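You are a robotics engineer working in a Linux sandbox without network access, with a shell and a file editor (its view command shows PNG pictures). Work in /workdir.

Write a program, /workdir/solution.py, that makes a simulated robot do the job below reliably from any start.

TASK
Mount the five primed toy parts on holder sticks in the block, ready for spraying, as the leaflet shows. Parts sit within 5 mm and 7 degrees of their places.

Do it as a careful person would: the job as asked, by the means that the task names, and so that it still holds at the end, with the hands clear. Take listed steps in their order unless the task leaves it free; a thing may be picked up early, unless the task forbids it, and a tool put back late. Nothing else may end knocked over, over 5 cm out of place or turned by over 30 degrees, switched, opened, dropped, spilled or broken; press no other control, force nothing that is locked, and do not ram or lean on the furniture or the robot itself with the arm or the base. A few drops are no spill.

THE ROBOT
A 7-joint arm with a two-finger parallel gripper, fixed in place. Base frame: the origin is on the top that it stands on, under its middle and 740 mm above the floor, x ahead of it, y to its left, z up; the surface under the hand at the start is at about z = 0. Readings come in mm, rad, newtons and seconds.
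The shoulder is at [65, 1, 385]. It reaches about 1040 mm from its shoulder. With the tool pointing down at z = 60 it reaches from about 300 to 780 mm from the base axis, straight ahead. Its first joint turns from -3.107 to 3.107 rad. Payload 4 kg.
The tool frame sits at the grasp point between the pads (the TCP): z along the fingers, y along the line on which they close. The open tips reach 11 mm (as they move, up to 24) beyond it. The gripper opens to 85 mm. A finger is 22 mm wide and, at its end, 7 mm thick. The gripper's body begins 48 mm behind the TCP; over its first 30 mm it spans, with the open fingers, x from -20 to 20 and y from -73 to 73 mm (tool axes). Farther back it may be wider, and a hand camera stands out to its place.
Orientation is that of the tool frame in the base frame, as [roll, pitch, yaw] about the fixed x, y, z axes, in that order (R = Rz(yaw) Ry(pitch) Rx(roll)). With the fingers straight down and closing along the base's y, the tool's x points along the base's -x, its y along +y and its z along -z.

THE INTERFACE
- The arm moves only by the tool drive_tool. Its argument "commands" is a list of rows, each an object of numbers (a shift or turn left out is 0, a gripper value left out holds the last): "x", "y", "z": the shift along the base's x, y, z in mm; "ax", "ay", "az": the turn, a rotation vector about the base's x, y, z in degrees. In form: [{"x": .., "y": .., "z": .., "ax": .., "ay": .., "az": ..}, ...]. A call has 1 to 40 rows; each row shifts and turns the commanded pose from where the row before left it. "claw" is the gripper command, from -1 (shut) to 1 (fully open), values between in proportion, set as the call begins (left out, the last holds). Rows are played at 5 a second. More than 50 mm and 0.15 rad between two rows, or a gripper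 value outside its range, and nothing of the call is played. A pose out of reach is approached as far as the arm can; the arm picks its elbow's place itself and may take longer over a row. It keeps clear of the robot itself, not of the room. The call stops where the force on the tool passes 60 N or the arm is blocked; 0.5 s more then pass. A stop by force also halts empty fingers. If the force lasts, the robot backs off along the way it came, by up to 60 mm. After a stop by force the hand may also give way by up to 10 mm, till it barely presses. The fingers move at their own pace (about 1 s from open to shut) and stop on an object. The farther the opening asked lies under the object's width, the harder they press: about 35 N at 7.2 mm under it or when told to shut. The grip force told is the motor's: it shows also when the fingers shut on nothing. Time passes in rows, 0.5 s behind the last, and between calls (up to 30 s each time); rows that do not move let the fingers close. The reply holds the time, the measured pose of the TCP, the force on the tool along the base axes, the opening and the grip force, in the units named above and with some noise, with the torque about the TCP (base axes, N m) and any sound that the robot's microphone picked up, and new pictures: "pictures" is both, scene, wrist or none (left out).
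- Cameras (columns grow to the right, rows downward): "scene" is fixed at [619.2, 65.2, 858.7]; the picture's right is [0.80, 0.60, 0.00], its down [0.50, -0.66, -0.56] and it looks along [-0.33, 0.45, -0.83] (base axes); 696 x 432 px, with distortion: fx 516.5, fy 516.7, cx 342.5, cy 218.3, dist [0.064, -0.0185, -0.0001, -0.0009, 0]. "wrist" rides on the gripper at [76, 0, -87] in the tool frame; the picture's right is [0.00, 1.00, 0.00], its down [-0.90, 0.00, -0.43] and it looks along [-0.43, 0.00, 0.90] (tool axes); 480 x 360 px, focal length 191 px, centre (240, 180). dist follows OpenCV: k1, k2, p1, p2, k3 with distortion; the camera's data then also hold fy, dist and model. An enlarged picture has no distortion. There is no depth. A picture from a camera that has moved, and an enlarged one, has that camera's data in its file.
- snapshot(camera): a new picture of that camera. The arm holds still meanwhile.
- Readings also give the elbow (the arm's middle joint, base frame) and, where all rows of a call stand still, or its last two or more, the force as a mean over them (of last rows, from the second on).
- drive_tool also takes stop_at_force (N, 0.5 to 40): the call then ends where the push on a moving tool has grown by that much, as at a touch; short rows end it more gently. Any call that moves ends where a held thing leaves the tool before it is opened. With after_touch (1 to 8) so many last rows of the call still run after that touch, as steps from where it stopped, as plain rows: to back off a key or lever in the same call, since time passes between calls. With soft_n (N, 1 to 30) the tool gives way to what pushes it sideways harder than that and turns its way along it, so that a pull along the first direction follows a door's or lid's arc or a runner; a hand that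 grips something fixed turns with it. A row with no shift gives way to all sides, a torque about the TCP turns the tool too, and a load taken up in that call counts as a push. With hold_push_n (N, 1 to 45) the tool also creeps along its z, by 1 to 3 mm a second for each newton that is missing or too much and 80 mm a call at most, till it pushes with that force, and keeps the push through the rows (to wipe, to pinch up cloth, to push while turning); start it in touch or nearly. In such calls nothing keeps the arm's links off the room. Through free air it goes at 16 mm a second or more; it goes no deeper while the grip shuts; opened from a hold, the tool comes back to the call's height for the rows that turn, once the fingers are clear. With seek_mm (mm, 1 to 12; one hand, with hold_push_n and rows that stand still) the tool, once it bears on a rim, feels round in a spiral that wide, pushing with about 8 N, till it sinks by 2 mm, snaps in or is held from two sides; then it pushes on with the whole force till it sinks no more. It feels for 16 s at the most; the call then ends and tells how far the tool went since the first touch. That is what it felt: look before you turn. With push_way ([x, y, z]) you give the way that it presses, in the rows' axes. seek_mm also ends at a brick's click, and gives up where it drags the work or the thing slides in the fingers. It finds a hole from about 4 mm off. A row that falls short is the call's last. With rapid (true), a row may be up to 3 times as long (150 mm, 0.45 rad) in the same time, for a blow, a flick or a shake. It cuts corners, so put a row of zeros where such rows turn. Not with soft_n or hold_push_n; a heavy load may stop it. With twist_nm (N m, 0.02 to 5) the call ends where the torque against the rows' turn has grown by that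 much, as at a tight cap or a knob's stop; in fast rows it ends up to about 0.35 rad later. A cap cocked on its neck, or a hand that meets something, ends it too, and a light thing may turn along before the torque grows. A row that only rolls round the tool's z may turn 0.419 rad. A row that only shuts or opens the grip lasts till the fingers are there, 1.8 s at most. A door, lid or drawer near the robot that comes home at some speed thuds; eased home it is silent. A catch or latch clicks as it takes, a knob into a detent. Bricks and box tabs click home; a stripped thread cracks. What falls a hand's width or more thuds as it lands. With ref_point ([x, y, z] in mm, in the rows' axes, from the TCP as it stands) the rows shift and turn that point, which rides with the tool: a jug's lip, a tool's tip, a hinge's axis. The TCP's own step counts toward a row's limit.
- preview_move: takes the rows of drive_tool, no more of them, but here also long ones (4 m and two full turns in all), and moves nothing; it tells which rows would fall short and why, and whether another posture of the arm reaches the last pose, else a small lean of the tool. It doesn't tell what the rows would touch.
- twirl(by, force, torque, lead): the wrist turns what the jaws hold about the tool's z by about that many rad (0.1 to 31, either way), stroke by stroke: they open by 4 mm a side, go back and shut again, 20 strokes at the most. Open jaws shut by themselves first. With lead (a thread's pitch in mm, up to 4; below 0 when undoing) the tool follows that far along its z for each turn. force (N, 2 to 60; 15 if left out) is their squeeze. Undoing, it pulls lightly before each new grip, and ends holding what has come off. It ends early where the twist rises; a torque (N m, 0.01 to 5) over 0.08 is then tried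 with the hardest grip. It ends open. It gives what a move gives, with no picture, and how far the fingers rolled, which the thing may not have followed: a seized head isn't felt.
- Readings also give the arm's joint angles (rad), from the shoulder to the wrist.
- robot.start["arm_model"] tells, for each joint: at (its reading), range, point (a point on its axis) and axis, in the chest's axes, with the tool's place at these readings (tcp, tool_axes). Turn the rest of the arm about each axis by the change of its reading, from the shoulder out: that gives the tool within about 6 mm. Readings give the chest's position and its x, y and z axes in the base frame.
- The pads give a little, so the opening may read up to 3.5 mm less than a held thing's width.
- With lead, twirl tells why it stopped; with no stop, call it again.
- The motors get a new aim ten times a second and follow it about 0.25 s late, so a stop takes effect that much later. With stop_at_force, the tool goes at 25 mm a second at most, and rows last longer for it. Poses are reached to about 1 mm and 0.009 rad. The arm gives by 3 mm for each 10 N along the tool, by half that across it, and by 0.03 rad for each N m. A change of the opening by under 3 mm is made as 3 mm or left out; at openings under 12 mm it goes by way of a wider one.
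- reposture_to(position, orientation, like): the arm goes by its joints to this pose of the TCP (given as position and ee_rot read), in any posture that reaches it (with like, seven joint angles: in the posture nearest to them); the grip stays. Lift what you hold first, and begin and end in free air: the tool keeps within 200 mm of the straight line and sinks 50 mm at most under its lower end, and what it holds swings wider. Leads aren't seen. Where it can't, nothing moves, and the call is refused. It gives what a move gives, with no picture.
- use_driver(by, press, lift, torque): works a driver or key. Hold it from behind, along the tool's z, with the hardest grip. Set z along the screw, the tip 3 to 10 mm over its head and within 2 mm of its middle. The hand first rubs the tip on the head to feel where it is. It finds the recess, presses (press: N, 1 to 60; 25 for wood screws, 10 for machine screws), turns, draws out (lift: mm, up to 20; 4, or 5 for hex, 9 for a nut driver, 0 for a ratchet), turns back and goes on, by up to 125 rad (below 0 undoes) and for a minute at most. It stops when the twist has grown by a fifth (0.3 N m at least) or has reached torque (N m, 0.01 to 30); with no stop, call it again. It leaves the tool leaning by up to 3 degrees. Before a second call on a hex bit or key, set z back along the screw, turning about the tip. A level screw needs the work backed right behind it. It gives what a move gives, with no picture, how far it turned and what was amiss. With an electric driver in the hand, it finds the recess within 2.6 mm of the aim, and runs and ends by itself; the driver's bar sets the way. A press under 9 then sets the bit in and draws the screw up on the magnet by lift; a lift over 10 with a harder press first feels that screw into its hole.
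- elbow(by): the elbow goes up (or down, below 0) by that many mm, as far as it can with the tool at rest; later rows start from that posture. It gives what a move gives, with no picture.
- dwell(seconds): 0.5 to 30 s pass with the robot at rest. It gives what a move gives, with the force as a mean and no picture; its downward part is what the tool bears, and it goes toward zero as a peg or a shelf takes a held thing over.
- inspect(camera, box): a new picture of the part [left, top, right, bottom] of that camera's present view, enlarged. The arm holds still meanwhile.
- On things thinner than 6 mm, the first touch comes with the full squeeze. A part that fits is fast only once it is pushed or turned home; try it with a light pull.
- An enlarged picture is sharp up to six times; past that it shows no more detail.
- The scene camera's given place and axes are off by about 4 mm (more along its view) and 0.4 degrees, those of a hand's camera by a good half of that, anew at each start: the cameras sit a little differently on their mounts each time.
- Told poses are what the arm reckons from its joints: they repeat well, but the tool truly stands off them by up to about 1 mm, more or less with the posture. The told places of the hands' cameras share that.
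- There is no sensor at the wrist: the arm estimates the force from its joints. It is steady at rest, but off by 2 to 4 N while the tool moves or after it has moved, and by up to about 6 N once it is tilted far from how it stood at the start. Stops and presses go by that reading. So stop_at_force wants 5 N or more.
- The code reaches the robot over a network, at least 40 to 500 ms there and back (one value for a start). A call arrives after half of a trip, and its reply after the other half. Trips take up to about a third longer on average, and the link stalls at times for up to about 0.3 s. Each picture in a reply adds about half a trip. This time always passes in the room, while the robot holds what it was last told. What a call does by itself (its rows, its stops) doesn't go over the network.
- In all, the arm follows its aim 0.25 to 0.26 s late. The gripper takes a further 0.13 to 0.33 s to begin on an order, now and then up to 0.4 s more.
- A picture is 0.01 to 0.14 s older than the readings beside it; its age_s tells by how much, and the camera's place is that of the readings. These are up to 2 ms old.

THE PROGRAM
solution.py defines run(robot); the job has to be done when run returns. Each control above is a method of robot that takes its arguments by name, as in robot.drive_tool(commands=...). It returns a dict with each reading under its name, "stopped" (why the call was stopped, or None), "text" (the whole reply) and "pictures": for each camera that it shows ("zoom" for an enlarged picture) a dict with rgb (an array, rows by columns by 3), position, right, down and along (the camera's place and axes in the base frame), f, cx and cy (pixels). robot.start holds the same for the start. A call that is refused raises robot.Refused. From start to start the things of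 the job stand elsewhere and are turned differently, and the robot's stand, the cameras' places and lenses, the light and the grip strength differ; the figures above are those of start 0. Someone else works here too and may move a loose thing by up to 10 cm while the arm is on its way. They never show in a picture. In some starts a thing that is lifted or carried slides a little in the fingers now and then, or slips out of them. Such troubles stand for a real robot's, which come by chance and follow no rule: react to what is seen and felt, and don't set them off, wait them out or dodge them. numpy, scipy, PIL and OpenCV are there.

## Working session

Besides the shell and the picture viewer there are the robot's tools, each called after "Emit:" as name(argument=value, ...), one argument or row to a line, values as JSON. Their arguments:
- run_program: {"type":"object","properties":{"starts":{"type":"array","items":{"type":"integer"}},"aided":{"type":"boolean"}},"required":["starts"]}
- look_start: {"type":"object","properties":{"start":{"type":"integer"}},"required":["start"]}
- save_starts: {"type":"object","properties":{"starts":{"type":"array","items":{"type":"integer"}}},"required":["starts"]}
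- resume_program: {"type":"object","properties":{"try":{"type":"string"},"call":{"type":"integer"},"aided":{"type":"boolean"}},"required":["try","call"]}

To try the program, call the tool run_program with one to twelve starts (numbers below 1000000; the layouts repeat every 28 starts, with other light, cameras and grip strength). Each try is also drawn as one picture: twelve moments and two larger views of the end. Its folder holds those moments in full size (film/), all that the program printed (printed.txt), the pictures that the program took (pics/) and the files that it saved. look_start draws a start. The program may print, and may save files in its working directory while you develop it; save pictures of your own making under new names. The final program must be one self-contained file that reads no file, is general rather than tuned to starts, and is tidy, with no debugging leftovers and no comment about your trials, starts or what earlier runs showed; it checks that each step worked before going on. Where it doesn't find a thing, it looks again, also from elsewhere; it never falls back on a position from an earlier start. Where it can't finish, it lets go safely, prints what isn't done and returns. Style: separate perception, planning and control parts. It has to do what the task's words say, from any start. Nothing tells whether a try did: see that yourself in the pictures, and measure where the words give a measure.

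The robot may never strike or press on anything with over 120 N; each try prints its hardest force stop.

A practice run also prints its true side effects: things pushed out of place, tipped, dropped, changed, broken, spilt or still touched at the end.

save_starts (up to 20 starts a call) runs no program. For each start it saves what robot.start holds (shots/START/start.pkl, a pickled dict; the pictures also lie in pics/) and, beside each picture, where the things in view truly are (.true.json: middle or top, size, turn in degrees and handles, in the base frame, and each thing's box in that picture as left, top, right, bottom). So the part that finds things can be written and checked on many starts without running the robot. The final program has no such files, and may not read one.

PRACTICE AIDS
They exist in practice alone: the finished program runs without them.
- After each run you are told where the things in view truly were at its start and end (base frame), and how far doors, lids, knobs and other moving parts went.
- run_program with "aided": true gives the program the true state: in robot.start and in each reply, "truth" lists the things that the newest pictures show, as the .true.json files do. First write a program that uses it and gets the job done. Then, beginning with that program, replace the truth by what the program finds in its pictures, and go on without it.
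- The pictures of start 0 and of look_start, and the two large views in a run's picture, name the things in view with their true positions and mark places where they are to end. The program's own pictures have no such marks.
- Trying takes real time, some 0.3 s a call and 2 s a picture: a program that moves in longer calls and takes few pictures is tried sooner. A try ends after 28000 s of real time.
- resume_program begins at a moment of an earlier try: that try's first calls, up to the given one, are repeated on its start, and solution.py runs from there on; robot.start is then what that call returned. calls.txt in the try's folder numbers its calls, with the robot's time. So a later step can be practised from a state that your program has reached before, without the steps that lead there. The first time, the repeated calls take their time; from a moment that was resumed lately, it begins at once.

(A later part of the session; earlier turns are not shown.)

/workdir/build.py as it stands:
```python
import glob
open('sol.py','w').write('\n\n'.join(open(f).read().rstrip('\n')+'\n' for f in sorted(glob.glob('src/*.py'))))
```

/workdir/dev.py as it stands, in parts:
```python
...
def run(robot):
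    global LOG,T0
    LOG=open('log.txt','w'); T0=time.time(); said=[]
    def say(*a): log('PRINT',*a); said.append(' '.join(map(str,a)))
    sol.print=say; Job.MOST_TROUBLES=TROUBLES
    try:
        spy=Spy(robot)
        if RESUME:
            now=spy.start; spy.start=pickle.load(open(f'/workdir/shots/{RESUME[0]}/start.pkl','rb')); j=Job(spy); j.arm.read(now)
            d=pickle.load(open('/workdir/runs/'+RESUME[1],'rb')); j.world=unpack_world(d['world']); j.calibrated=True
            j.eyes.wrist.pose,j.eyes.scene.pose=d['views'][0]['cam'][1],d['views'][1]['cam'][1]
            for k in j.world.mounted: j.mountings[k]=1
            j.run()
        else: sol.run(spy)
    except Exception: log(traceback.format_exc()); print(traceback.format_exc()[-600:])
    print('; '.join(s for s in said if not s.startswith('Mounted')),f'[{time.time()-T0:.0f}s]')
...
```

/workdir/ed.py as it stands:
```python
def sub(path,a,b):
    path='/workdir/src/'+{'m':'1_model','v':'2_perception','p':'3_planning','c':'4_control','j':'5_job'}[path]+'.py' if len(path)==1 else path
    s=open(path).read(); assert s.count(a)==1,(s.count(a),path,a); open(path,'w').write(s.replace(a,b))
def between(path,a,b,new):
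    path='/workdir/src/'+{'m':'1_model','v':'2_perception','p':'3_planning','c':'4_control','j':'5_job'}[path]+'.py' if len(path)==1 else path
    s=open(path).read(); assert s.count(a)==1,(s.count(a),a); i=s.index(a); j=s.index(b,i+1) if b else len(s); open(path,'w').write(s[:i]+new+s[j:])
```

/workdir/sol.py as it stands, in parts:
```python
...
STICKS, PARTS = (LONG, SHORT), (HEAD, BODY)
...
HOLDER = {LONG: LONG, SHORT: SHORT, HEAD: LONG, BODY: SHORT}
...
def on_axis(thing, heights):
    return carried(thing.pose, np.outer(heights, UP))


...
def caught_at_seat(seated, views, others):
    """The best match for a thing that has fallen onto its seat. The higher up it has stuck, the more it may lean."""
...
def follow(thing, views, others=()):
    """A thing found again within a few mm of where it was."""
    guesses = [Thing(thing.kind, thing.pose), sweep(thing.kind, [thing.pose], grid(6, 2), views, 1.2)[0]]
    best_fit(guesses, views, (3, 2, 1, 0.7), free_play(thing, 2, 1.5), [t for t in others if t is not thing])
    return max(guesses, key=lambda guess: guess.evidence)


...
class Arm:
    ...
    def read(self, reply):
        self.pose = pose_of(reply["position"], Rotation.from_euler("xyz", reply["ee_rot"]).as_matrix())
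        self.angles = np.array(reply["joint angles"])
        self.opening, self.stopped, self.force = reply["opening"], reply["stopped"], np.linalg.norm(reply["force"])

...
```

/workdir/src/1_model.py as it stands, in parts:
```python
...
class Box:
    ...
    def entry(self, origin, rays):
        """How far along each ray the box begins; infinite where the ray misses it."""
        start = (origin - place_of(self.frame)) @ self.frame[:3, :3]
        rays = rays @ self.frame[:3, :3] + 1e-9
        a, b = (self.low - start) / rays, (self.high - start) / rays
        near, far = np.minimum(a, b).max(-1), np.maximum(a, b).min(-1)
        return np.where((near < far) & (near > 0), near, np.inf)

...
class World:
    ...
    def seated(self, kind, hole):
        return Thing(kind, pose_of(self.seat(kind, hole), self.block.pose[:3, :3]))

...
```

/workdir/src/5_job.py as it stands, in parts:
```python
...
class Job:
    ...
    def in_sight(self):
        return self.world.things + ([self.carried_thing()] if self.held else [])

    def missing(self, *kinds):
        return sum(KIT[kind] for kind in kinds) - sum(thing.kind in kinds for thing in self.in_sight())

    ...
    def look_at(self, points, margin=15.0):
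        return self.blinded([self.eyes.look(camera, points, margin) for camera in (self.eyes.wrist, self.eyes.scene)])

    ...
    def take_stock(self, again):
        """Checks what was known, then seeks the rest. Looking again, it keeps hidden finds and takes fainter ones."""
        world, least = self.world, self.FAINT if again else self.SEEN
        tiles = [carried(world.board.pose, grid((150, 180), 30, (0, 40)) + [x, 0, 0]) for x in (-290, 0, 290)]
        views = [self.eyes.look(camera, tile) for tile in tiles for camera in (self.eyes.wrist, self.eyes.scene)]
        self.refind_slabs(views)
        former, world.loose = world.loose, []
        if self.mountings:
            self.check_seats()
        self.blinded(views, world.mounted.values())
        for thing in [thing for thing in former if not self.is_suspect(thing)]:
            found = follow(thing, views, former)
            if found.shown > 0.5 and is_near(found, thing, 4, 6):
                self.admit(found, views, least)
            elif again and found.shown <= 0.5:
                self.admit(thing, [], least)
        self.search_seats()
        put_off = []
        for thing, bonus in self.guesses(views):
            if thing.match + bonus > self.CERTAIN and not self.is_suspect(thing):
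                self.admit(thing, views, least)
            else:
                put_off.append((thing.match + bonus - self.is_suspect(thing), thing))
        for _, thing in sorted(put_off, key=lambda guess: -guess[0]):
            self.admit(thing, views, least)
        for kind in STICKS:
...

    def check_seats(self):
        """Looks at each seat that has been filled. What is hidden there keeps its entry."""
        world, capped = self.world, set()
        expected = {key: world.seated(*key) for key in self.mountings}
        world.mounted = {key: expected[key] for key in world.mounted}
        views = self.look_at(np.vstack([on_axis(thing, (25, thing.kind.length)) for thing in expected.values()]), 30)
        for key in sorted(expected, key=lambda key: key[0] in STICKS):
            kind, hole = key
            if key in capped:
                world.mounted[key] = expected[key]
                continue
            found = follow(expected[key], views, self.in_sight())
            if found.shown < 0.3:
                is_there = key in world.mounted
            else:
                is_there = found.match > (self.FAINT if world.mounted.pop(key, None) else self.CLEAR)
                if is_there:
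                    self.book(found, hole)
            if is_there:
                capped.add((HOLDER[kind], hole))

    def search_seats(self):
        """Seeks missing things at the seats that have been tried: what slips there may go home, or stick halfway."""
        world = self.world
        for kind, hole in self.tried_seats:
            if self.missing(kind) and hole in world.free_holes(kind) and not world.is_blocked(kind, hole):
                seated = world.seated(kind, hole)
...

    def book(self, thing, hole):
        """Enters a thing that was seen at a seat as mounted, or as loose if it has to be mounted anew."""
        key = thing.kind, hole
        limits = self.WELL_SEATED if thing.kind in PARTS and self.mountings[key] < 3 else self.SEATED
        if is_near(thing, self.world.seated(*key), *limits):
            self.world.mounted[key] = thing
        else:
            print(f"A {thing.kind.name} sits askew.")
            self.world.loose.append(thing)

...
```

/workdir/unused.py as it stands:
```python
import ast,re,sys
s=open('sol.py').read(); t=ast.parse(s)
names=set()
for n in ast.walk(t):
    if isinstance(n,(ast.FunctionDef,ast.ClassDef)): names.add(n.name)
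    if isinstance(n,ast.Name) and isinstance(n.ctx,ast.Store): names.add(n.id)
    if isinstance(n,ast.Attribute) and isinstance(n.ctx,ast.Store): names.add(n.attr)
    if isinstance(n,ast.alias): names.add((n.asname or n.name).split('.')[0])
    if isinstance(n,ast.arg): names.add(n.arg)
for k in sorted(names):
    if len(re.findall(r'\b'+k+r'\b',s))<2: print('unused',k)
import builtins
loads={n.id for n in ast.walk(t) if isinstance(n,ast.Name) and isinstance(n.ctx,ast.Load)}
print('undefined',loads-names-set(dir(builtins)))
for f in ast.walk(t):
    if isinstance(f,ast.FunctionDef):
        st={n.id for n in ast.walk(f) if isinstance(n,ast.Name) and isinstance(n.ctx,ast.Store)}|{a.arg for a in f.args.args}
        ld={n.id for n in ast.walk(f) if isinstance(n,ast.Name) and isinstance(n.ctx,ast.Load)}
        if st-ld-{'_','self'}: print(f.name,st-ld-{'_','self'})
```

```bash
cd /workdir; cp -r src src_bak11; python3 - <<'EOF'
from ed import *
import re
s=open('src/5_job.py').read()
a=s.index('    def check_seats(self):'); b=s.index('    def book(self, thing, hole):')
new='''    def check_seats(self):
        """Looks at each seat that has been tried. What is hidden there keeps its entry."""
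        world, capped = self.world, set()
        expected = {key: world.seated(*key) for key in self.tried_seats}
        world.mounted = {key: expected[key] for key in world.mounted}
        views = self.look_at(np.vstack([on_axis(thing, (25, thing.kind.length)) for thing in expected.values()]), 45)
        for key in sorted(expected, key=lambda key: key[0] in STICKS):
            kind, hole = key
            if key in capped:
                world.mounted[key] = expected[key]
                continue
            found = follow(expected[key], views, self.in_sight())
            if found.shown < 0.3:
                is_there = key in world.mounted
            else:
                least = self.FAINT if world.mounted.pop(key, None) else self.CLEAR
                if found.match < self.CLEAR:
                    caught = caught_at_seat(expected[key], views, self.in_sight())
                    found = caught if caught.shown > 0.5 and caught.match > self.CLEAR else found
                is_there = found.match > least and self.missing(kind)
                if is_there:
                    self.book(found, hole)
            if is_there:
                capped.add((HOLDER[kind], hole))

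'''
s=s[:a]+new+s[b:]
s=s.replace('''        if self.mountings:
            self.check_seats()''','''        if self.tried_seats:
            self.check_seats()''').replace('''        self.search_seats()
''','')
open('src/5_job.py','w').write(s)
EOF
grep -n "is_blocked" src/*.py; sed -i 's/for k in j.world.mounted: j.mountings\[k\]=1/for k in j.world.mounted: j.mountings[k]=1; j.tried_seats.add(k)/' dev.py; python3 build.py; python3 unused.py; awk 'length>120' src/*.py; cat src/3_planning.py | sed -n 230,527p
```

```text
src/1_model.py:313:    def is_blocked(self, kind, hole, without=()):
src/3_planning.py:391:            if not world.is_blocked(kind, hole, without):
undefined {'trouble'}
        is_stick, opening = kind in STICKS, open_width(kind, tight)
        square = np.arctan2(axis[1], axis[0]) + np.pi / 2
        heading, slope, tilt = np.array(list(product(
            square + np.radians(np.arange(0, 360, 15)), np.radians([0, -8, 8, -16, 16, -24, 24] if is_stick else [0]),
            np.radians(np.arange(-70, 71, 5 if is_stick else 10))))).T
        closing = np.c_[np.cos(heading) * np.cos(slope), np.sin(heading) * np.cos(slope), np.sin(slope)]
        skew = abs(90 - degrees_between(closing, axis))
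        if is_stick:
            closing = unit(closing - np.outer(closing @ axis, axis))
        down = unit(closing * closing[:, 2:] - UP)
        z = down * np.cos(tilt)[:, None] + np.cross(closing, down) * np.sin(tilt)[:, None]
        rotation = np.stack([np.cross(closing, z), closing, z], -1)
        tip_unseen = rotation[..., 0] @ axis > 0
        extra = 3 * abs(slope) + (1.0 * tip_unseen if is_stick else skew / 15 + 0.5 * tilt ** 2)
        extra += is_stick * np.maximum(degrees_between(z, -axis) - 75, 0) / 10
        usable = skew < (7.6 if is_stick else 62)
        rotation, extra = rotation[usable], extra[usable]
        poses, costs = [], []
        for height in self.grip_heights(kind, tight):
            at = pose_of(place_of(thing.pose) + axis * height, rotation)
            depth = self.grip_depth(world, kind, at, opening)
            poses.append(shifted(at, -axis_of(at) * depth[:, None]))
            costs.append(extra + self.shallow_cost(kind, depth, rotation, axis) + abs(height - kind.waist) / 60)
        poses, costs = np.concatenate(poses), np.concatenate(costs)
        if is_stick:
            room = cork_room(kind, inverse(poses) @ thing.pose)
            costs += np.where(room > 1, np.maximum(4 - room, 0) / 3, np.inf)
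        poses, costs = poses[np.isfinite(costs)], costs[np.isfinite(costs)]
        hovers = np.concatenate([shifted(poses, UP * self.HOVER), shifted(poses, -axis_of(poses) * self.HOVER)])
        found = self.stances(Space(world, [thing]), np.concatenate([poses, poses]), hovers, opening, near,
                             np.r_[costs, costs + 1], kind.width, keep=150)
        return [Grasp(stance, thing, opening) for stance in found]

    @staticmethod
    def adjusted(world, grasp, thing):
        """A grasp's tool pose for its thing found a little off, with the finger tips still clear of the floor."""
        planned = grasp.thing
        change = pose_of(thing.middle, aligning(axis_of(planned.pose), axis_of(thing.pose))) @ pose_of(-planned.middle)
        pose = change @ grasp.stance.pose
        return shifted(pose, UP * max(1 - Space(world).hand_room(pose, grasp.opening, thing.kind.width)[0], 0))

    @staticmethod
    def grip_heights(kind, tight):
        if kind in PARTS:
            return [kind.waist]
        return np.arange(3, kind.length - 28, 5) if tight else kind.waist + np.array([-24, -12, -6, -3, 0, 3, 7])

    @staticmethod
    def grip_depth(world, kind, at, opening):
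        """How far beyond the TCP the gripped spot lies when the fingers reach as deep as the floor lets them."""
        fingers, _ = hand_boxes(opening, kind.width)
        corners = carried(at, np.vstack([b.rim_points(100) for b in fingers]))
        too_low = world.floor_at(corners) + (2.0 if kind in STICKS else 3.5) - corners[..., 2]
        return np.maximum(too_low.max(-1) / -axis_of(at)[:, 2], 8.0)

    @staticmethod
    def shallow_cost(kind, depth, rotation, axis):
        """The cost of holding a thing near the rim of the pads."""
        inside = finger_reach(kind.width) - depth
        if kind in PARTS:
            return np.where(inside > 3, np.maximum(10 - inside, 0) / 5, np.inf)
        across = abs(rotation[..., 2] @ axis)
        corner = inside * np.sqrt(1 - across ** 2) + 11 * across
        return np.where(corner > 4.5, np.maximum(11 - corner, 0) / 2.5, np.inf)

    def push_lines(self, space, thing):
        """Ways to push a lying thing: cost, start and shift. The cost is low if that would give it room all round."""
        kind, axis, balls = thing.kind, axis_of(thing.pose), thing.balls()
        middle, along = kind.length / 2, unit(axis * [1, 1, 0])
        lines = [(kind.waist + 1, way, 0.0, 42) for way in circle(1, 0, 12)[0]]  # height, way, swing and run-up
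        if kind in STICKS:
            lines = [(0, along, 0.0, 20), (kind.length, -along, 0.0, 20)]
            for height, side in product(np.linspace(8, kind.length - 8, 5), (-1, 1)):
                swing = 12 * (height - middle) / kind.length ** 2
                lines.append((height, side * np.cross(UP, along), swing, 21 + kind.radius_at(height)))
        for (height, way, swing, lead), length in product(lines, (12, 25, 40)):
            shares = (1 + swing * (kind.balls[:, 0] - middle)) / (1 + swing * (height - middle))
            path = balls[:, :3] + np.linspace(0.25, 1, 4)[:, None, None] * np.outer(shares, way * length)
            rooms = np.minimum(space.ball_room(path), space.floors[2].distance(path)) - balls[:, 3]
            astray = np.maximum(space.mid_board.distance(path[-1]) - 65, 0).max()
            start = on_axis(thing, [height])[0] - way * lead
            tried = sum(np.linalg.norm(start - place) < 10 for place in self.pushed)
            cost = (20 - np.minimum(rooms[-1], 20).mean()) / 2 + max(-rooms.min(), 0) / 2 + astray / 4 + 4 * tried
            yield cost, start, way * (length + 6)

    def choose_push(self, world, thing, near):
        """A push with the shut fingers that frees a thing which can't be gripped where it lies."""
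        space, tilts = Space(world, [thing]), np.radians(grid(50, 25))
        starts, poses, shifts, costs = [], [], [], []
        for cost, start, shift in self.push_lines(space, thing):
            square = yawed(np.arctan2(shift[1], shift[0])) @ all_round(90) @ pitched(np.pi)
            at = pose_of(start, (turn(tilts)[:, None] @ square).reshape(-1, 3, 3))
            pose = shifted(at, -axis_of(at) * self.grip_depth(world, thing.kind, at, 0)[:, None])
            rooms = [space.hand_room(shifted(pose, shift * share), 0) for share in (0.5, 1)]
            tips = carried(pose, [UP * finger_reach(0)])[:, 0]
            usable = (np.min(rooms, (0, 1)) > 1) & (tips[:, 2] < start[2] + 6)
            poses += list(pose[usable])
            costs += list(cost + 3 * np.repeat(dot(tilts, tilts), 4)[usable])
            starts, shifts = starts + [start] * usable.sum(), shifts + [shift] * usable.sum()
        if poses:
            poses = np.array(poses)
            for stance in self.stances(Space(world), poses, shifted(poses, UP * self.HOVER), 0, near, costs):
                chosen = np.where((poses == stance.pose).all((1, 2)), costs, np.inf).argmin()
                self.pushed.append(starts[chosen])
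                return Push(stance, shifts[chosen])

    def placing(self, space, held, poses, near, extra):
        """The best stance that puts the held thing in one of the poses, in the scene camera's sight if it can."""
        tools = poses @ inverse(held.pose)
        eyes = carried(inverse(tools), [self.scene_lens.eye])[:, 0]
        hidden = np.min([b.entry(eyes, unit(place_of(held.pose) - eyes)) for b in hand_model(40, None)[0]], 0) < np.inf
        in_view = 1.5 if held.kind in STICKS else 0.6
        extra = extra + in_view * hidden + 0.35 * np.radians(degrees_between(axis_of(tools), -UP)) ** 4
        return first(self.stances(space, tools, shifted(tools, UP * self.HOVER), open_width(held.kind), near, extra,
                                  held.kind.width, in_view=in_view))

    def mounting(self, space, world, held, hole, near):
        """The best stance that mounts the held thing; a stick may be let go a little above the hole's bottom."""
        gaps = np.array([0, 3, 6, 9] if held.kind in STICKS else [0])
        poses = pose_of(world.seat(held.kind, hole) + np.outer(gaps, UP)[:, None], self.SPINS).reshape(-1, 4, 4)
        return self.placing(space, held, poses, near, np.repeat(gaps, len(self.SPINS)) / 8)

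    def free_spots(self, space, world):
        """A few places on the board, and their costs, that have room round them and are easy to reach."""
        spots = carried(world.board.pose, grid((290, 100), 20)) + UP * 20
        room = np.minimum(nearest(space.floors[2:] + space.tall + [ARM_BASE], spots), space.ball_room(spots))
        costs = (np.maximum(90 - room, 0) / 25) ** 2 + ((np.linalg.norm(spots[:, :2], axis=1) - 540) / 150) ** 2
        chosen = []
        for i in np.argsort(costs):
            if len(chosen) < 4 and room[i] > 35 and all(np.linalg.norm(spots[i] - spots[j]) > 70 for j in chosen):
                chosen.append(i)
        return zip(spots[chosen], costs[chosen])

    def setting_down(self, space, world, held, rotations, near, gaps=(0.5, 3.5, 6.5)):
        """The best stance that puts the held thing on the board in one of the rotations, its top towards the robot."""
        kind, axes, poses, costs = held.kind, rotations[:, :, 2], [], []
        for spot, cost in self.free_spots(space, world):
            feet = (spot - axes * kind.length / 2) * [1, 1, 0] + np.outer(BOARD_TOP + kind.depth_under(axes), UP)
            poses += [pose_of(feet + UP * gap, rotations) for gap in gaps]
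            blocked = np.where(space.thing_room(kind, pose_of(feet + UP * 6, rotations))[1] > 8, 0, np.inf)
            blocked[world.block.solid.distance(feet) < 15] = np.inf
            costs += [cost + blocked + gap ** 2 / 14 + 1.5 * (1 + axes[:, :2] @ unit(spot[:2])) for gap in gaps]
        return self.placing(space, held, np.concatenate(poses), near, np.concatenate(costs)) if poses else None

    def standing(self, _):
        return self.SPINS

    @staticmethod
    def lying(held):
        """Rotations in which a held thing lies, with the fingers about level on both sides of it."""
        rolls = np.radians([0, -25, 25, 180, 155, 205]) - np.arctan2(held.pose[1, 0], held.pose[1, 1])
        return (all_round(20)[:, None] @ pitched(held.kind.lying_tilt) @ yawed(rolls)).reshape(-1, 3, 3)

    def hanging(self, held):
        """Rotations that a held thing has with the fingers pointing down."""
        return self.SPINS @ pitched(np.pi) @ held.pose[:3, :3]

    def destinations(self, world, kind, without=(), may_mount=True):
        """Where a held thing may go, each with its extra cost and the planning of a stance for it."""
        space = Space(world, without)
        for rank, hole in enumerate(world.free_holes(kind) if may_mount else []):
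            if not world.is_blocked(kind, hole, without):
                yield 3.0 * rank, hole, lambda held, near, hole=hole: self.mounting(space, world, held, hole, near)
        for extra, way in [(4.5, self.standing)] * (kind in PARTS) + [(12.0, self.lying), (24.0, self.hanging)]:
            yield extra, None, lambda held, near, way=way: self.setting_down(space, world, held, way(held), near)

    def delivery(self, world, held, near, may_mount):
        """The hole (None for the board) and the stance that a held thing is best brought to. Where the fingers keep it
        from reaching the board, it is let go as low as they allow."""
        best = (np.inf, None, None)
        for extra, hole, plan in self.destinations(world, held.kind, may_mount=may_mount):
            stance = plan(held, near) if extra < best[0] else None
            if stance and extra + stance.cost < best[0]:
                best = (extra + stance.cost, hole, stance)
        rotations = np.concatenate([self.lying(held), self.hanging(held)])
        return best[1], best[2] or self.setting_down(Space(world), world, held, rotations, near, (10, 15, 25, 40))

    def choose_grasp(self, world, things, near, may_mount=True, tight=False):
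        """The grasp on any of the things that costs least together with what follows it."""
        choices = [(thing, self.grasps(world, thing, near, tight)) for thing in things]
        trials = [(extra + grasps[0].stance.cost, extra, plan, grasps) for thing, grasps in choices if grasps
                  for extra, _, plan in self.destinations(world, thing.kind, [thing], may_mount)]
        best = (np.inf, None)
        for _, extra, plan, grasps in sorted(trials, key=lambda trial: trial[0]):
            known = {}
            for grasp in grasps:
                if extra + grasp.stance.cost + 1 >= best[0]:
                    break
                key = tuple(np.round(np.r_[axis_of(grasp.held.pose) * 30, place_of(grasp.held.pose) / 2]))
                if key not in known:
                    known[key] = plan(grasp.held, grasp.stance.angles)
                if known[key]:
                    best = min(best, (extra + grasp.stance.cost + known[key].cost, grasp), key=lambda b: b[0])
        return best[1] if best[1] or tight else self.choose_grasp(world, things, near, may_mount, tight=True)

    def room_along(self, space, angles, opening, held):
        """The tool's places at a series of joint angles, and the least room round arm, hand and held thing there."""
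        tools, elbows, wrists = self.kinematics.links(angles)
        rooms = [*space.hand_room(tools, opening), space.arm_room(self.kinematics.shoulder, elbows, wrists)]
        if held:
            rooms += space.thing_room(held.kind, tools @ held.pose)
        return place_of(tools), np.min(rooms, 0)

    def raised(self, angles, height):
        """Angles near the given ones that keep the whole hand above a height."""
        for _ in range(2):
            tool, _, wrist = self.kinematics.links(angles)
            lowest = min(tool[2, 3], wrist[2] - 40, (tool @ HAND_CAMERA)[2, 3] - 10)
            if lowest < height - 5:
                angles = self.kinematics.solve(angles, shifted(tool, UP * (height - lowest)), whole_pose=False)
        return angles

    def waypoints(self, space, start, goal, loaded):
        """The two ends of a way, and angles that it may lead through: over the ends, and at heights between them."""
        stops, forward = [start, goal], self.kinematics.forward
        for angles, rise in product((start, goal), (35, 90, 180)):
            stops.append(self.kinematics.solve(angles, shifted(forward(angles)[0], UP * rise)))
        between = list(np.linspace(start, goal, int(abs(goal - start).max() / 0.6) + 3))
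        if loaded:
            drawn_in = [pose_of(space.mid_board.nearest_point(place_of(forward(angles)[0]))) for angles in between]
            between += [self.kinematics.solve(*pair, whole_pose=False) for pair in zip(between, drawn_in)]
        for angles in between:
            for height in (0, 140, 190, 240, 300, 360, 430, 520):
                angles = self.raised(angles, height)
                if abs(np.array(stops) - angles).max(1).min() > 0.04:
                    stops.append(angles)
        return np.array(stops)

    def route(self, space, start, goal, opening, held=None):
        """A free way from one set of joint angles to another, as the stops between straight joint moves."""
        stops = self.waypoints(space, start, goal, bool(held))
        routes = (self.shortest_route(space, stops, opening, held, margin) for margin in (22, 12, 5))
        return first(filter(None, routes))

    def shortest_route(self, space, stops, opening, held, margin):
        """Keeps a margin from all things, or less near an end that has less, and a load over the board if it can."""
        places, rooms = self.room_along(space, stops, opening, held)

        def needed_room(at):
            from_ends = np.linalg.norm(at[:, None] - places[:2], axis=-1)
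            return np.minimum((rooms[:2] - 1.5 + from_ends * margin / 180).min(1), margin)

        @lru_cache(maxsize=None)
        def is_clear(i, j):
            steps = np.linspace(stops[i], stops[j], int(turns[i, j] / 0.025) + 3)
            at, room = self.room_along(space, steps, opening, held)
            chord = at[-1] - at[0]
            along = np.clip((at - at[0]) @ chord / (chord @ chord + 1e-6), 0, 1)
            return ((room > needed_room(at)).all() and at[:, 2].min() > at[[0, -1], 2].min() - 35
                    and np.linalg.norm(at - at[0] - np.outer(along, chord), axis=1).max() < 150)

        turns, free = abs(stops[:, None] - stops).max(-1), rooms > needed_room(places)
        costs = 0.3 + turns + np.linalg.norm(places[:, None] - places, axis=-1) / 300
        if held:
            halfway = place_of(self.kinematics.forward((stops[:, None] + stops) / 2)[0])
            astray = np.maximum(space.mid_board.distance(halfway), 0)
            costs *= 1 + np.minimum(2 * astray + astray.diagonal() + astray.diagonal()[:, None], 400) / 200
        costs[(turns > 1.6) | ~np.outer(free, free)] = np.inf
        while True:
            distances, towards_goal = dijkstra(costs, indices=1, return_predecessors=True)
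            if np.isinf(distances[0]):
                return None
            path = [0]
            while path[-1] != 1:
                path.append(towards_goal[path[-1]])
            blocked = next((leg for leg in zip(path, path[1:]) if not is_clear(*sorted(leg))), None)
            if not blocked:
                return list(stops[path[1:]])
            costs[blocked] = costs[blocked[::-1]] = np.inf

    def lift_off(self, world, held, angles, lift):
        """The shift that lifts a load and, given room, takes it in from the edges, though not over the block."""
        space, tool = Space(world), self.kinematics.forward(angles)[0]
        middle = carried(tool, [held.middle])[0]
        shifts = lift + grid(120, 20) @ world.board.pose[:3, :3].T
        costs = np.maximum(space.mid_board.distance(middle + shifts), 0) + 0.3 * np.linalg.norm(shifts - lift, axis=1)
        to_beat = costs[len(costs) // 2]
        costs[world.block.solid.distance((middle + shifts) * [1, 1, 0] + UP * BLOCK_TOP) < 25] = np.inf
        for i in np.argsort(costs)[:min((costs < to_beat).sum(), 20)]:
            goals = shifted(tool, np.outer(np.linspace(0, 1, 16), shifts[i]))
            path = np.array(list(accumulate(goals[1:], self.kinematics.solve, initial=angles)))
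            places, rooms = self.room_along(space, path, held.kind.width, held)
            if (abs(places - place_of(goals)).max() < 1 and self.kinematics.leeway(path[-1]).min() > 0.15
                    and rooms.min() > min(rooms[0] - 1, 6) and rooms[-1] > 10):
                return shifts[i]
        return lift

    def way_out(self, space, pose, angles, kind):
        """How far to open the hand round a thing, and where to draw it straight back to."""
        back, options = -axis_of(pose), []
        for wider, way, length in product((0, 10), (UP, unit(UP + back), back, unit(back * [1, 1, 0])), (30, 60, 90)):
            opening = open_width(kind) + wider
            path = shifted(pose, np.outer(np.linspace(0, length, length // 5 + 1), way))
            reached = self.kinematics.forward(self.kinematics.solve(angles, path[-1]))[0]
            rooms = np.minimum(*space.hand_room(path, opening))
            cost = (np.maximum(7 - rooms, 0) ** 2).sum() / 5 + max(20 - rooms[-1], 0) + length / 30 + wider / 20
            options.append((cost + np.linalg.norm(pose_error(reached, path[-1])[0]), opening, path[-1]))
        return min(options, key=lambda option: option[0])[1:]
```

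Emit:
run_program(
  starts=[213,203],
)

```text
start 213: the program ran to its end; ended at 837 s after 545 calls; force stops 0; side effects: none; picture: runs/045_start213/film.png
truly, at the start (base frame, mm): stick block middle [365.0, 406.0, 32.0], turned 87.0 degrees; long holder stick middle [485.0, 190.0, 25.0], turned 177.0 degrees; long holder stick middle [389.0, 194.0, 25.0], turned 177.0 degrees; long holder stick middle [293.0, 199.0, 25.0], turned 177.0 degrees; short holder stick middle [438.0, 211.0, 25.0], turned 177.0 degrees; short holder stick middle [342.0, 216.0, 25.0], turned 177.0 degrees; primed toy head middle [511.0, 455.0, 34.0], turned -131.0 degrees; primed toy head middle [334.0, 691.0, 34.0], turned 87.0 degrees; primed toy head middle [488.0, 546.0, 34.0], turned -7.0 degrees; primed toy body middle [272.0, 524.0, 37.0], turned 174.0 degrees; primed toy body middle [298.0, 579.0, 37.0], turned 84.0 degrees; work board middle [395.0, 404.0, 12.0], turned 87.0 degrees; spraying stand leaflet middle [98.0, 451.0, 133.0], turned 93.0 degrees
truly, at the end (base frame, mm): stick block middle [362.0, 408.0, 32.0], turned 85.0 degrees; long holder stick middle [340.0, 409.0, 87.0], turned -50.0 degrees; long holder stick middle [346.0, 479.0, 87.0], turned -42.0 degrees; long holder stick middle [334.0, 340.0, 87.0], turned -65.0 degrees; short holder stick middle [380.0, 371.0, 68.0], turned -50.0 degrees; short holder stick middle [386.0, 441.0, 68.0], turned -50.0 degrees; primed toy head middle [346.0, 479.0, 152.0], turned -131.0 degrees; primed toy head middle [334.0, 340.0, 152.0], turned 114.0 degrees; primed toy head middle [340.0, 409.0, 152.0], turned 100.0 degrees; primed toy body middle [380.0, 371.0, 117.0],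 turned 52.0 degrees; primed toy body middle [386.0, 441.0, 117.0], turned 57.0 degrees; work board middle [395.0, 404.0, 12.0], turned 87.0 degrees; spraying stand leaflet middle [98.0, 451.0, 133.0], turned 93.0 degrees
Trouble: injected loss at the seat; Trouble: injected loss at the seat; Trouble: the grip on the short stick failed at an opening of 18 mm; Trouble: injected loss at the seat; Trouble: injected loss at the seat; Trouble: injected loss at the seat; Trouble: injected loss at the seat; A head sits askew.; Trouble: injected loss at the seat; Trouble: the head has left the fingers; All five parts are mounted. [982s]

start 203: the program ran to its end; ended at 994 s after 663 calls; force stops 0; side effects: batch toy2 on the floor; picture: runs/045_start203/film.png
truly, at the start (base frame, mm): stick block middle [397.0, 248.0, 32.0], turned -10.0 degrees; long holder stick middle [529.0, 110.0, 25.0], turned -179.0 degrees; long holder stick middle [433.0, 109.0, 25.0], turned -179.0 degrees; long holder stick middle [337.0, 108.0, 25.0], turned -179.0 degrees; short holder stick middle [481.0, 129.0, 25.0], turned -179.0 degrees; short holder stick middle [385.0, 128.0, 25.0], turned -179.0 degrees; primed toy head middle [538.0, 417.0, 34.0], turned -94.0 degrees; primed toy head middle [489.0, 640.0, 34.0], turned 40.0 degrees; primed toy head middle [358.0, 412.0, 34.0], turned 52.0 degrees; primed toy body middle [552.0, 329.0, 37.0], turned 146.0 degrees; primed toy body middle [338.0, 585.0, 37.0], turned 172.0 degrees; spraying stand leaflet middle [126.0, 371.0, 133.0], turned 97.0 degrees
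truly, at the end (base frame, mm): stick block middle [397.0, 248.0, 32.0], turned -10.0 degrees; long holder stick middle [469.0, 258.0, 87.0], turned -179.0 degrees; long holder stick middle [400.0, 271.0, 87.0], turned 155.0 degrees; long holder stick middle [331.0, 282.0, 87.0], turned 146.0 degrees; short holder stick middle [427.0, 220.0, 68.0], turned -46.0 degrees; short holder stick middle [358.0, 232.0, 68.0], turned -85.0 degrees; primed toy head middle [469.0, 258.0, 152.0], turned -78.0 degrees; primed toy head middle [399.0, 273.0, 152.0], turned 150.0 degrees; primed toy head middle [1713.0, 36.0, -718.0], turned 65.0 degrees; primed toy body middle [358.0, 232.0, 117.0], turned -153.0 degrees; primed toy body middle [428.0, 220.0, 117.0], turned 133.0 degrees
Trouble: injected loss at the seat; Trouble: injected loss at the seat; Trouble: injected loss at the seat; Trouble: injected loss at the seat; Trouble: injected loss at the seat; Trouble: a head isn't where it was; Trouble: a head isn't where it was; Trouble: injected loss at the seat; Trouble: a move fell short (the held thing left the tool; the commanded pose is now the measured one); Trouble: the head has left the fingers; Trouble: none of the things that are left can be gripped; A head sits askew.; Trouble: a head isn't where it was; A head sits askew.; Trouble: a head isn't where it was; Trouble: a head isn't where it was; Trouble: a head isn't where it was; Trouble: the head isn't where it was; Not mounted: 1 x head [1263s]
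```

```bash
cd /workdir; grep -E "PRINT|INJECT|caught|book |push |stopped|fetch|stock " runs/045_start203/log.txt | cut -c1-260 | sed -n 1,200p
```

```text
   97   stock ['long @[336.9  92.8  25.2]t90.0m0.45s4.0', 'short@[384.5 131.3  25. ]t90.0m0.44s4.0', 'short@[480.6 132.4  25. ]t90.0m0.44s4.0', 'long @[433.   93.9  25.2]t90.0m0.46s4.0', 'long @[529.   94.9  25.2]t90.0m0.50s3.8', 'head@[357.3 411.4  28. ]t0.0m
  100 fetch long @[529.   94.9  25.2]t90.0m0.50s3.8 open 26.0 due True held [57.  0. 58.] [-0.82 -0.   -0.57]
  143 INJECT DROP ('push', (0, 0, -7))
  148 PRINT Trouble: injected loss at the seat
  157   book long stick 2 True [ 1.4 -2.3  0.4] 2.1
  159   stock ['long @[336.9  92.8  25.2]t90.0m0.41s4.0', 'short@[384.6 131.3  25.1]t90.0m0.42s4.0', 'short@[480.7 132.3  25.1]t90.0m0.45s4.0', 'long @[433.2  93.8  25.3]t90.0m0.44s4.0', 'head@[357.5 411.2  28.1]t0.3m0.62s4.0', 'head@[537.7 417.1  28.3]t0.7m0.
  161 fetch long @[433.2  93.8  25.3]t90.0m0.44s4.0 open 26.0 due True held [57. -0. 58.] [-0.82  0.   -0.57]
  203 INJECT DROP ('push', (0, 0, -6), 0.12)
  212 PRINT Trouble: injected loss at the seat
  220   book long stick 1 True [-0.2 -0.   0.3] 0.1
  220   book long stick 2 True [ 0.9 -1.8 -0.7] 1.9
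  222   stock ['long @[336.7  92.8  25.1]t90.0m0.44s4.0', 'short@[384.6 131.4  25.1]t90.0m0.44s4.0', 'short@[480.3 132.4  25. ]t90.0m0.46s4.0', 'head@[357.5 411.1  28. ]t0.4m0.60s4.0', 'head@[537.6 417.1  28.2]t1.1m0.58s4.0', 'body@[551.5 329.   29.4]t0.6m0.69
  223 fetch long @[336.7  92.8  25.1]t90.0m0.44s4.0 open 26.0 due True held [48.  0. 60.] [-0.77  0.   -0.64]
  278   push True foot-seat [-0.6  0.2  0. ] F [-0.3, 1.0, -0.6]
  285   book long stick 0 True [-0.  -1.3  0.1] 1.3
  302 fetch short@[480.3 132.4  25. ]t90.0m0.46s4.0 open 26.0 due True held [22.  0. 42.] [-0.71  0.   -0.71]
  356   push True foot-seat [-0.2 -0.   0.4] F [-0.7, -2.5, -0.1]
  363   book short stick 1 True [-0.2  0.3 -0.2] 0.2
  370 fetch short@[384.6 131.4  25.1]t90.0m0.44s4.0 open 26.0 due True held [28.  0. 38.] [-0.82 -0.   -0.57]
  415 INJECT DROP ('push', (0, 0, -7))
  422 PRINT Trouble: injected loss at the seat
  430   book long stick 2 True [ 2.  -2.9  0.8] 1.0
  430   book short stick 0 True [0.2 0.1 0.7] 0.1
  430   book long stick 1 True [-0.1 -0.   1.1] 0.4
  430   book long stick 0 True [0.3 0.1 1.2] 0.1
  430   book short stick 1 True [0.1 0.2 0.7] 0.4
  431   stock ['head@[357.6 411.1  28.2]t0.3m0.63s4.0', 'head@[537.8 417.   28.5]t1.3m0.57s4.0', 'body@[551.6 329.   29.6]t0.5m0.70s4.2', 'body@[337.5 585.2  28.9]t0.2m0.66s3.6', 'head@[488.2 639.2  27.6]t0.8m0.42s3.0'] [('long ', 2), ('short', 0), ('long ', 1
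  432 fetch body@[337.5 585.2  28.9]t0.2m0.66s3.6 open 53.875 due True held [-3. -0. 28.] [ 0.17  0.   -0.98]
  474   push True foot-seat [-0.5  0.1  0.5] F [-0.8, -1.2, -0.9]
  483   book body 1 True [-0.   0.4 -0.3] 0.4
  483 fetch body@[551.6 329.   29.6]t0.5m0.70s4.2 open 53.875 due True held [ 0.  0. 26.] [-0.01 -0.01 -1.  ]
  530 INJECT DROP ('push', (0, 0, -5))
  535 PRINT Trouble: injected loss at the seat
  541   book body 1 True [ 0.3 -0.7  0.4] 0.5
  541   book body 0 True [-0.1 -0.4  0.2] 0.6
  541   book long stick 2 True [ 1.7 -3.   0.3] 1.1
  541   book long stick 1 True [-0.3  0.1  0.5] 0.7
  541   book long stick 0 True [0.1 0.2 0.6] 0.1
  542   stock ['head@[357.5 411.   28.2]t0.2m0.59s4.0', 'head@[537.7 417.   28.4]t1.8m0.60s4.0', 'head@[488.1 639.4  27.5]t0.8m0.42s3.0'] [('short', 0), ('short', 1), ('body', 1), ('body', 0), ('long ', 2), ('long ', 1), ('long ', 0)] o112_found
  544 fetch head@[357.5 411.   28.2]t0.2m0.59s4.0 open 58.0 due True held [-0. -0. 25.] [ 0.  0. -1.]
  578 INJECT DROP ('push', (2, 0, -5), 0.3)
  587 PRINT Trouble: injected loss at the seat
  594   book body 1 True [ 0.2 -0.7  0.5] 0.3
  596     caught head@[460.2 251.6 155.1]t46.9m0.12s2.0 off [-8.5 -6.4  9.1] per view [[0.1, 1.0], [0.14, 1.0]] 1.3s o123_caught
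  596   book body 0 True [-0.2 -0.2  0.3] 0.7
  596   book long stick 2 True [-0.9 -1.5  0.4] 1.9
  596   book long stick 1 True [-0.1 -0.   0.6] 0.3
  596   book long stick 0 True [0.  0.1 0.8] 0.1
  618   stock ['head@[537.6 417.3  28.1]t2.4m0.60s4.0', 'head@[488.2 639.7  27.6]t0.6m0.46s3.0'] [('short', 0), ('short', 1), ('body', 1), ('body', 0), ('long ', 2), ('long ', 1), ('long ', 0)] o132_found
  628   book body 1 True [ 0.1 -0.7  0.8] 0.2
  630     caught head@[467.6 256.1 152.6]t12.5m0.08s2.0 off [-1.3 -1.8  6.6] per view [[0.07, 1.0], [0.09, 1.0]] 1.3s o136_caught
  630   book body 0 True [-0.3 -0.2  0.8] 0.3
  630   book long stick 2 True [-1.1 -1.5  0.9] 2.1
  630   book long stick 1 True [-0.3  0.   0.9] 0.4
  630   book long stick 0 True [-0.2  0.3  0.9] 0.1
  653   stock ['head@[537.9 416.8  28.8]t1.9m0.56s5.0', 'head@[488.5 639.1  28.1]t0.3m0.43s3.0', 'head@[261.  378.7  19.1]t104.6m0.24s3.4'] [('short', 0), ('short', 1), ('body', 1), ('body', 0), ('long ', 2), ('long ', 1), ('long ', 0)] o145_found
  655 fetch head@[537.9 416.8  28.8]t1.9m0.56s5.0 open 58.0 due True held [-3.  0. 26.] [ 0.16 -0.03 -0.99]
  663 PRINT Trouble: a head isn't where it was
  672   book body 1 True [ 0.3 -0.7  0.7] 0.2
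  673     caught head@[461.  250.3 156.6]t42.6m0.07s2.0 off [-7.9 -7.7 10.6] per view [[0.04, 1.0], [0.09, 1.0]] 1.3s o151_caught
  673   book body 0 True [-0.1 -0.2  0.5] 0.7
  673   book long stick 2 True [-0.7 -1.6  0.7] 1.9
  673   book long stick 1 True [-0.1 -0.1  0.8] 0.3
  673   book long stick 0 True [0.1 0.1 0.9] 0.1
  696   stock ['head@[488.3 639.6  27.6]t0.1m0.41s3.0', 'head@[519.6 492.4  28.2]t0.0m0.70s5.0'] [('short', 0), ('short', 1), ('body', 1), ('body', 0), ('long ', 2), ('long ', 1), ('long ', 0)] o162_found
  706   book body 1 True [ 0.  -0.6  0.6] 0.2
  707     caught head@[467.8 256.2 151.8]t11.1m0.09s2.0 off [-1.1 -1.8  5.9] per view [[0.07, 1.0], [0.12, 1.0]] 1.5s o166_caught
  707   book body 0 True [-0.4 -0.2  0.5] 0.1
  708   book long stick 2 True [-1.  -1.4  0.6] 1.9
  708   book long stick 1 True [-0.4  0.   0.6] 0.2
  708   book long stick 0 True [-0.3  0.3  0.6] 0.1
  734   stock ['head@[488.4 639.6  28. ]t0.5m0.46s3.0', 'head@[519.5 492.3  28.2]t0.2m0.66s5.0', 'head@[261.1 375.7  19.2]t119.5m0.28s3.3'] [('short', 0), ('short', 1), ('body', 1), ('body', 0), ('long ', 2), ('long ', 1), ('long ', 0)] o175_found
  735 fetch head@[519.5 492.3  28.2]t0.2m0.66s5.0 open 58.0 due True held [-3. -0. 27.] [ 0.18  0.   -0.98]
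  744 PRINT Trouble: a head isn't where it was
  751   book body 1 True [ 0.2 -0.7  0.6] 0.3
  752     caught head@[459.  252.9 152.3]t49.7m0.09s2.0 off [-9.7 -5.1  6.3] per view [[0.1, 1.0], [0.08, 1.0]] 1.3s o180_caught
  752   book body 0 True [-0.1 -0.2  0.4] 0.7
  752   book long stick 2 True [-1.  -1.4  0.5] 2.0
  752   book long stick 1 True [-0.  -0.1  0.8] 0.4
  752   book long stick 0 True [0.2 0.  0.9] 0.0
  784   stock ['head@[488.2 639.7  27.6]t0.2m0.44s3.0', 'head@[519.5 492.6  28. ]t0.2m0.63s4.0', 'head@[634.  -86.9  18.4]t106.2m0.41s0.7'] [('short', 0), ('short', 1), ('body', 1), ('body', 0), ('long ', 2), ('long ', 1), ('long ', 0)] o191_found
  785 fetch head@[519.5 492.6  28. ]t0.2m0.63s4.0 open 58.0 due True held [-3.  0. 27.] [ 0.17 -0.   -0.98]
  824 INJECT DROP ('push', (0, 0, -7), -0.3)
  832 PRINT Trouble: injected loss at the seat
  840   book body 1 True [ 0.4 -0.6  0.7] 0.4
  840   book head 2 True [ 3.  -0.3  0.6] 0.9
  840   book body 0 True [ 0.  -0.1  0.6] 0.6
  840   book long stick 1 True [0.1 0.  1. ] 0.4
  840   book long stick 0 True [0.4 0.1 1. ] 0.2
  841   stock ['head@[488.1 639.6  27.5]t0.2m0.43s3.0', 'head@[634.5 -84.   17.8]t106.2m0.41s0.6'] [('short', 0), ('short', 1), ('long ', 2), ('body', 1), ('head', 2), ('body', 0), ('long ', 1), ('long ', 0)] o207_found
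  843 fetch head@[488.1 639.6  27.5]t0.2m0.43s3.0 open 58.0 due True held [-6.  0. 28.] [ 0.34 -0.   -0.94]
  869    #470 reposture_to t682 [434.2, 387.1, 184.6] open 29.0 F [-2.1, -0.7, -0.2] the held thing left the tool; the commanded pose is now the measured o heard: thud stopped: the held thing left the tool; the commanded pose is now the measured one
  869 PRINT Trouble: a move fell short (the held thing left the tool; the commanded pose is now the measured one)
  876 PRINT Trouble: the head has left the fingers
  886   book body 1 True [ 0.3 -0.7  0.6] 0.3
  886   book head 2 True [ 3.1 -0.2  0.7] 0.9
  886   book body 0 True [-0.1 -0.3  0.6] 0.6
  888     caught head@[391.3 278.2 156.7]t45.6m0.11s2.0 off [-8.4  8.7 10.8] per view [[0.13, 1.0], [0.09, 1.0]] 1.3s o216_caught
  888   book long stick 1 True [ 0.4 -0.2  0.7] 0.5
  888   book long stick 0 True [0.1 0.1 0.8] 0.3
  911   stock ['head@[373.5 348.1  32.4]t114.4m0.69s3.4'] [('short', 0), ('short', 1), ('long ', 2), ('body', 1), ('head', 2), ('body', 0), ('long ', 1), ('long ', 0)] o222_found
  922   book body 1 True [ 0.1 -0.6  0.8] 0.3
  922   book head 2 True [ 3.1 -0.3  0.9] 0.3
  922   book body 0 True [-0.3 -0.   0.7] 0.3
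  924     caught head@[401.6 268.4 154.3]t18.6m0.09s2.0 off [ 1.9 -1.   8.4] per view [[0.1, 1.0], [0.08, 1.0]] 1.4s o228_caught
  924   book long stick 1 True [-0.3  0.2  0.8] 0.5
  924   book long stick 0 True [-0.1  0.5  0.8] 0.0
  950   stock ['head@[373.8 347.8  32.8]t115.0m0.76s4.1'] [('short', 0), ('short', 1), ('long ', 2), ('body', 1), ('head', 2), ('body', 0), ('long ', 1), ('long ', 0)] o234_found
  963   book body 1 True [ 0.1 -0.7  0.3] 0.3
  963   book head 2 True [ 2.7 -0.2 -0.2] 1.0
  963   book body 0 True [ 0.1 -0.5  0.7] 0.6
  965     caught head@[392.8 264.3 156.4]t28.7m0.10s2.0 off [-7.1 -5.4 10.4] per view [[0.15, 1.0], [0.05, 1.0]] 1.4s o240_caught
  965   book long stick 1 True [ 0.4 -0.4  0.7] 0.5
  965   book long stick 0 True [-0.1  0.1  0.5] 0.1
 1015   stock ['head@[373.  348.6  31.7]t114.1m0.64s3.4', 'head@[266.7 250.    7.3]t83.3m0.40s2.3'] [('short', 0), ('short', 1), ('long ', 2), ('body', 1), ('head', 2), ('body', 0), ('long ', 1), ('long ', 0)] o248_found
 1016 fetch head@[373.  348.6  31.7]t114.1m0.64s3.4 open 58.0 due True held [13.  0. 18.] [-0.81  0.   -0.59]
 1071   push True foot-seat [-0.4 -0.1  0.5] F [-0.6, 1.6, -0.5]
 1078   book head 1 True [-0.9  3.1  0.2] 0.6
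 1081 PRINT Trouble: none of the things that are left can be gripped
 1093   book body 1 True [ 0.4 -0.7  0.8] 0.4
 1093 PRINT A head sits askew.
 1093   book head 2 False [ 3.2 -0.2  0.9] 0.7
 1093   book body 0 True [-0.  -0.2  0.5] 0.7
 1093   book head 1 True [-0.7  2.7  0.8] 1.2
 1093   book long stick 0 True [0.1 0.2 0.8] 0.2
 1134   stock ['head@[472.1 257.8 146.8]t0.7m0.74s2.0', 'head@[635.2 -85.2  18.9]t111.6m0.42s0.7'] [('short', 0), ('short', 1), ('long ', 2), ('long ', 1), ('body', 1), ('body', 0), ('head', 1), ('long ', 0)] o268_found
 1135 fetch head@[472.1 257.8 146.8]t0.7m0.74s2.0 open 58.0 due True held [ 0.  0. 24.] [-0.01 -0.01 -1.  ]
 1139 PRINT Trouble: a head isn't where it was
 1145   book body 1 True [ 0.5 -0.7  1. ] 0.3
 1145 PRINT A head sits askew.
 1145   book head 2 False [ 3.2 -0.2  0.9] 1.0
 1145   book body 0 True [ 0.  -0.2  0.8] 0.6
 1145   book head 1 True [-0.6  2.7  1. ] 1.2
 1145   book long stick 0 True [0.3 0.1 1.1] 0.1
 1146   stock ['head@[472.1 257.8 146.9]t1.0m0.72s2.0', 'head@[635.2 -85.2  18.9]t111.6m0.42s0.6'] [('short', 0), ('short', 1), ('long ', 2), ('long ', 1), ('body', 1), ('body', 0), ('head', 1), ('long ', 0)] o278_found
 1148 fetch head@[472.1 257.8 146.9]t1.0m0.72s2.0 open 58.0 due True held [-3.  0. 24.] [ 0.16 -0.   -0.99]
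 1168 PRINT Trouble: a head isn't where it was
 1176   book body 1 True [ 0.3 -0.8  1. ] 0.4
 1177     caught head@[459.4 253.8 155.7]t49.3m0.11s2.0 off [-9.7 -4.2  9.8] per view [[0.08, 1.0], [0.15, 1.0]] 1.3s o285_caught
 1177   book body 0 True [-0.1 -0.2  0.8] 0.6
 1177   book head 1 True [-0.7  2.7  1. ] 1.1
 1177   book long stick 2 True [ 1.7 -0.   0.9] 0.9
 1177   book long stick 0 True [0.3 0.1 1.2] 0.2
 1178   stock ['head@[635.7 -85.1  19.1]t111.6m0.43s0.6'] [('short', 0), ('short', 1), ('long ', 1), ('body', 1), ('body', 0), ('head', 1), ('long ', 2), ('long ', 0)] o291_found
 1204   push True foot-seat [-0.4 -0.3 -0.2] F [-0.5, 0.4, 0.7]
 1218   book head 2 True [-0.4  0.4  0.3] 0.4
 1219 fetch head@[635.7 -85.1  19.1]t111.6m0.43s0.6 open 58.0 due True held [14.  0. 19.] [-0.88  0.   -0.48]
 1226 PRINT Trouble: a head isn't where it was
 1235   book body 1 True [ 0.5 -0.7  0.8] 0.3
 1235   book head 2 True [-0.1  0.4  0.7] 0.1
 1235   book body 0 True [ 0.1 -0.1  0.6] 0.6
 1235   book head 1 True [-0.6  2.8  0.8] 1.1
 1235   book long stick 0 True [0.3 0.2 0.9] 0.2
 1236   stock ['head@[634.8 -85.3  18.9]t111.7m0.43s0.6'] [('short', 0), ('short', 1), ('long ', 1), ('long ', 2), ('body', 1), ('head', 2), ('body', 0), ('head', 1), ('long ', 0)] o307_found
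 1237 fetch head@[634.8 -85.3  18.9]t111.7m0.43s0.6 open 58.0 due True held [14. -0. 19.] [-0.88  0.   -0.47]
 1243 PRINT Trouble: a head isn't where it was
 1251   book body 1 True [ 0.4 -0.7  0.8] 0.1
 1251   book head 2 True [-0.1  0.4  0.8] 0.2
 1251   book body 0 True [-0.  -0.2  0.6] 0.4
 1251   book head 1 True [-0.6  2.8  0.8] 1.2
 1251   book long stick 0 True [0.2 0.1 0.9] 0.3
 1252   stock ['head@[634.6 -85.5  19. ]t111.8m0.39s0.7'] [('short', 0), ('short', 1), ('long ', 1), ('long ', 2), ('body', 1), ('head', 2), ('body', 0), ('head', 1), ('long ', 0)] o316_found
 1253 fetch head@[634.6 -85.5  19. ]t111.8m0.39s0.7 open 58.0 due True held [14.  0. 19.] [-0.88  0.   -0.47]
 1261 PRINT Trouble: the head isn't where it was
 1263 PRINT Not mounted: 1 x head
```

```bash
cd /workdir; grep -E "PRINT|INJECT|caught|book " runs/045_start213/log.txt | cut -c1-200
```

```text
  150 INJECT DROP ('push', (0, 0, -7))
  155 PRINT Trouble: injected loss at the seat
  168   book long stick 2 True [-1.3  1.4  1.1] 1.6
  218 INJECT DROP ('push', (0, 0, -6), 0.12)
  227 PRINT Trouble: injected loss at the seat
  244   book long stick 2 True [ 0.2 -0.1  1.6] 0.2
  244   book long stick 1 True [2.7 2.5 1.1] 0.9
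  310   book long stick 0 True [0.2 0.5 0.5] 0.4
  343 PRINT Trouble: the grip on the short stick failed at an opening of 18 mm
  353   book long stick 2 True [ 0.2 -0.2  1.3] 0.1
  353   book long stick 0 True [ 0.1 -0.2  1.1] 0.2
  353   book long stick 1 True [2.6 2.3 0.8] 1.0
  415 INJECT DROP ('push', (0, 0, -7))
  421 PRINT Trouble: injected loss at the seat
  430   book long stick 2 True [ 0.2 -0.2  1.4] 0.1
  430   book short stick 1 True [-0.1 -0.   1. ] 0.4
  430   book long stick 0 True [ 0.1 -0.3  1.2] 0.3
  431   book long stick 1 True [2.6 2.4 1. ] 1.0
  506   book short stick 0 True [-0.3  0.8 -0. ] 0.5
  552 INJECT DROP ('push', (0, 0, -5))
  557 PRINT Trouble: injected loss at the seat
  565   book body 1 True [-0.2 -0.3  1.3] 0.3
  565   book long stick 2 True [ 0.2 -0.2  1.2] 0.1
  565   book long stick 1 True [2.9 2.6 0.7] 0.5
  565   book long stick 0 True [-0.1 -0.5  0.8] 0.4
  565   book short stick 0 True [ 0.6 -0.1  1.2] 0.1
  621 INJECT DROP ('push', (2, 0, -5), 0.3)
  632 PRINT Trouble: injected loss at the seat
  642   book body 1 True [-0.4 -0.3  1.2] 0.5
  642   book body 0 True [-1.  -2.3  1.1] 2.0
  642   book long stick 2 True [ 0.2 -0.4  1.3] 0.1
  642   book long stick 1 True [2.7 2.3 1. ] 0.9
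  642   book long stick 0 True [ 0.1 -0.2  1.2] 0.2
  705   book head 2 True [ 0.6 -0.8  0.6] 0.5
  753 INJECT DROP ('push', (0, 3, -4))
  760 PRINT Trouble: injected loss at the seat
  771 PRINT A head sits askew.
  771   book head 1 False [ 0.2 -4.2  1.4] 1.8
  771   book body 1 True [-0.1 -0.2  1.6] 0.3
  771   book body 0 True [-0.8 -2.   1.5] 2.0
  771   book head 2 True [ 0.7 -0.2  1. ] 0.3
  771   book long stick 0 True [ 0.1 -0.1  1.5] 0.3
  822 INJECT DROP ('push', (0, 0, -7), -0.3)
  834 PRINT Trouble: injected loss at the seat
  843   book head 1 True [ 0.4 -0.2  1.6] 0.3
  843   book body 1 True [-0.1 -0.1  1.9] 0.4
  843   book body 0 True [-0.2  0.2  1.9] 0.6
  843   book head 2 True [ 0.8 -0.1  1.6] 0.3
  843   book long stick 0 True [ 0.2 -0.1  1.7] 0.3
  874 PRINT Trouble: the head has left the fingers
  884   book head 1 True [ 0.5 -0.3  1.7] 0.4
  886     caught head@[337.9 337.5 143.5]t7.3m0.04s2.0 off [ 4.  -2.7 -2.5] per view [[0.0, 1.0], [0.07, 1.0]] 1.3s o179_caught
  886   book body 1 True [-0.2 -0.2  1.8] 0.4
  886   book body 0 True [-0.2  0.1  1.8] 0.5
  886   book head 2 True [ 0.7 -0.2  1.5] 0.4
  886   book long stick 0 True [ 0.2 -0.1  1.8] 0.3
  970   book head 0 True [0.2 0.6 1.4] 0.6
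  981   book head 1 True [ 0.4 -0.2  1.4] 0.4
  981   book head 0 True [0.6 0.1 1.3] 0.4
  981   book body 1 True [-0.2 -0.2  1.7] 0.4
  981   book body 0 True [-0.3  0.2  1.5] 0.6
  981   book head 2 True [ 0.6 -0.1  1.3] 0.2
  982 PRINT All five parts are mounted.
```

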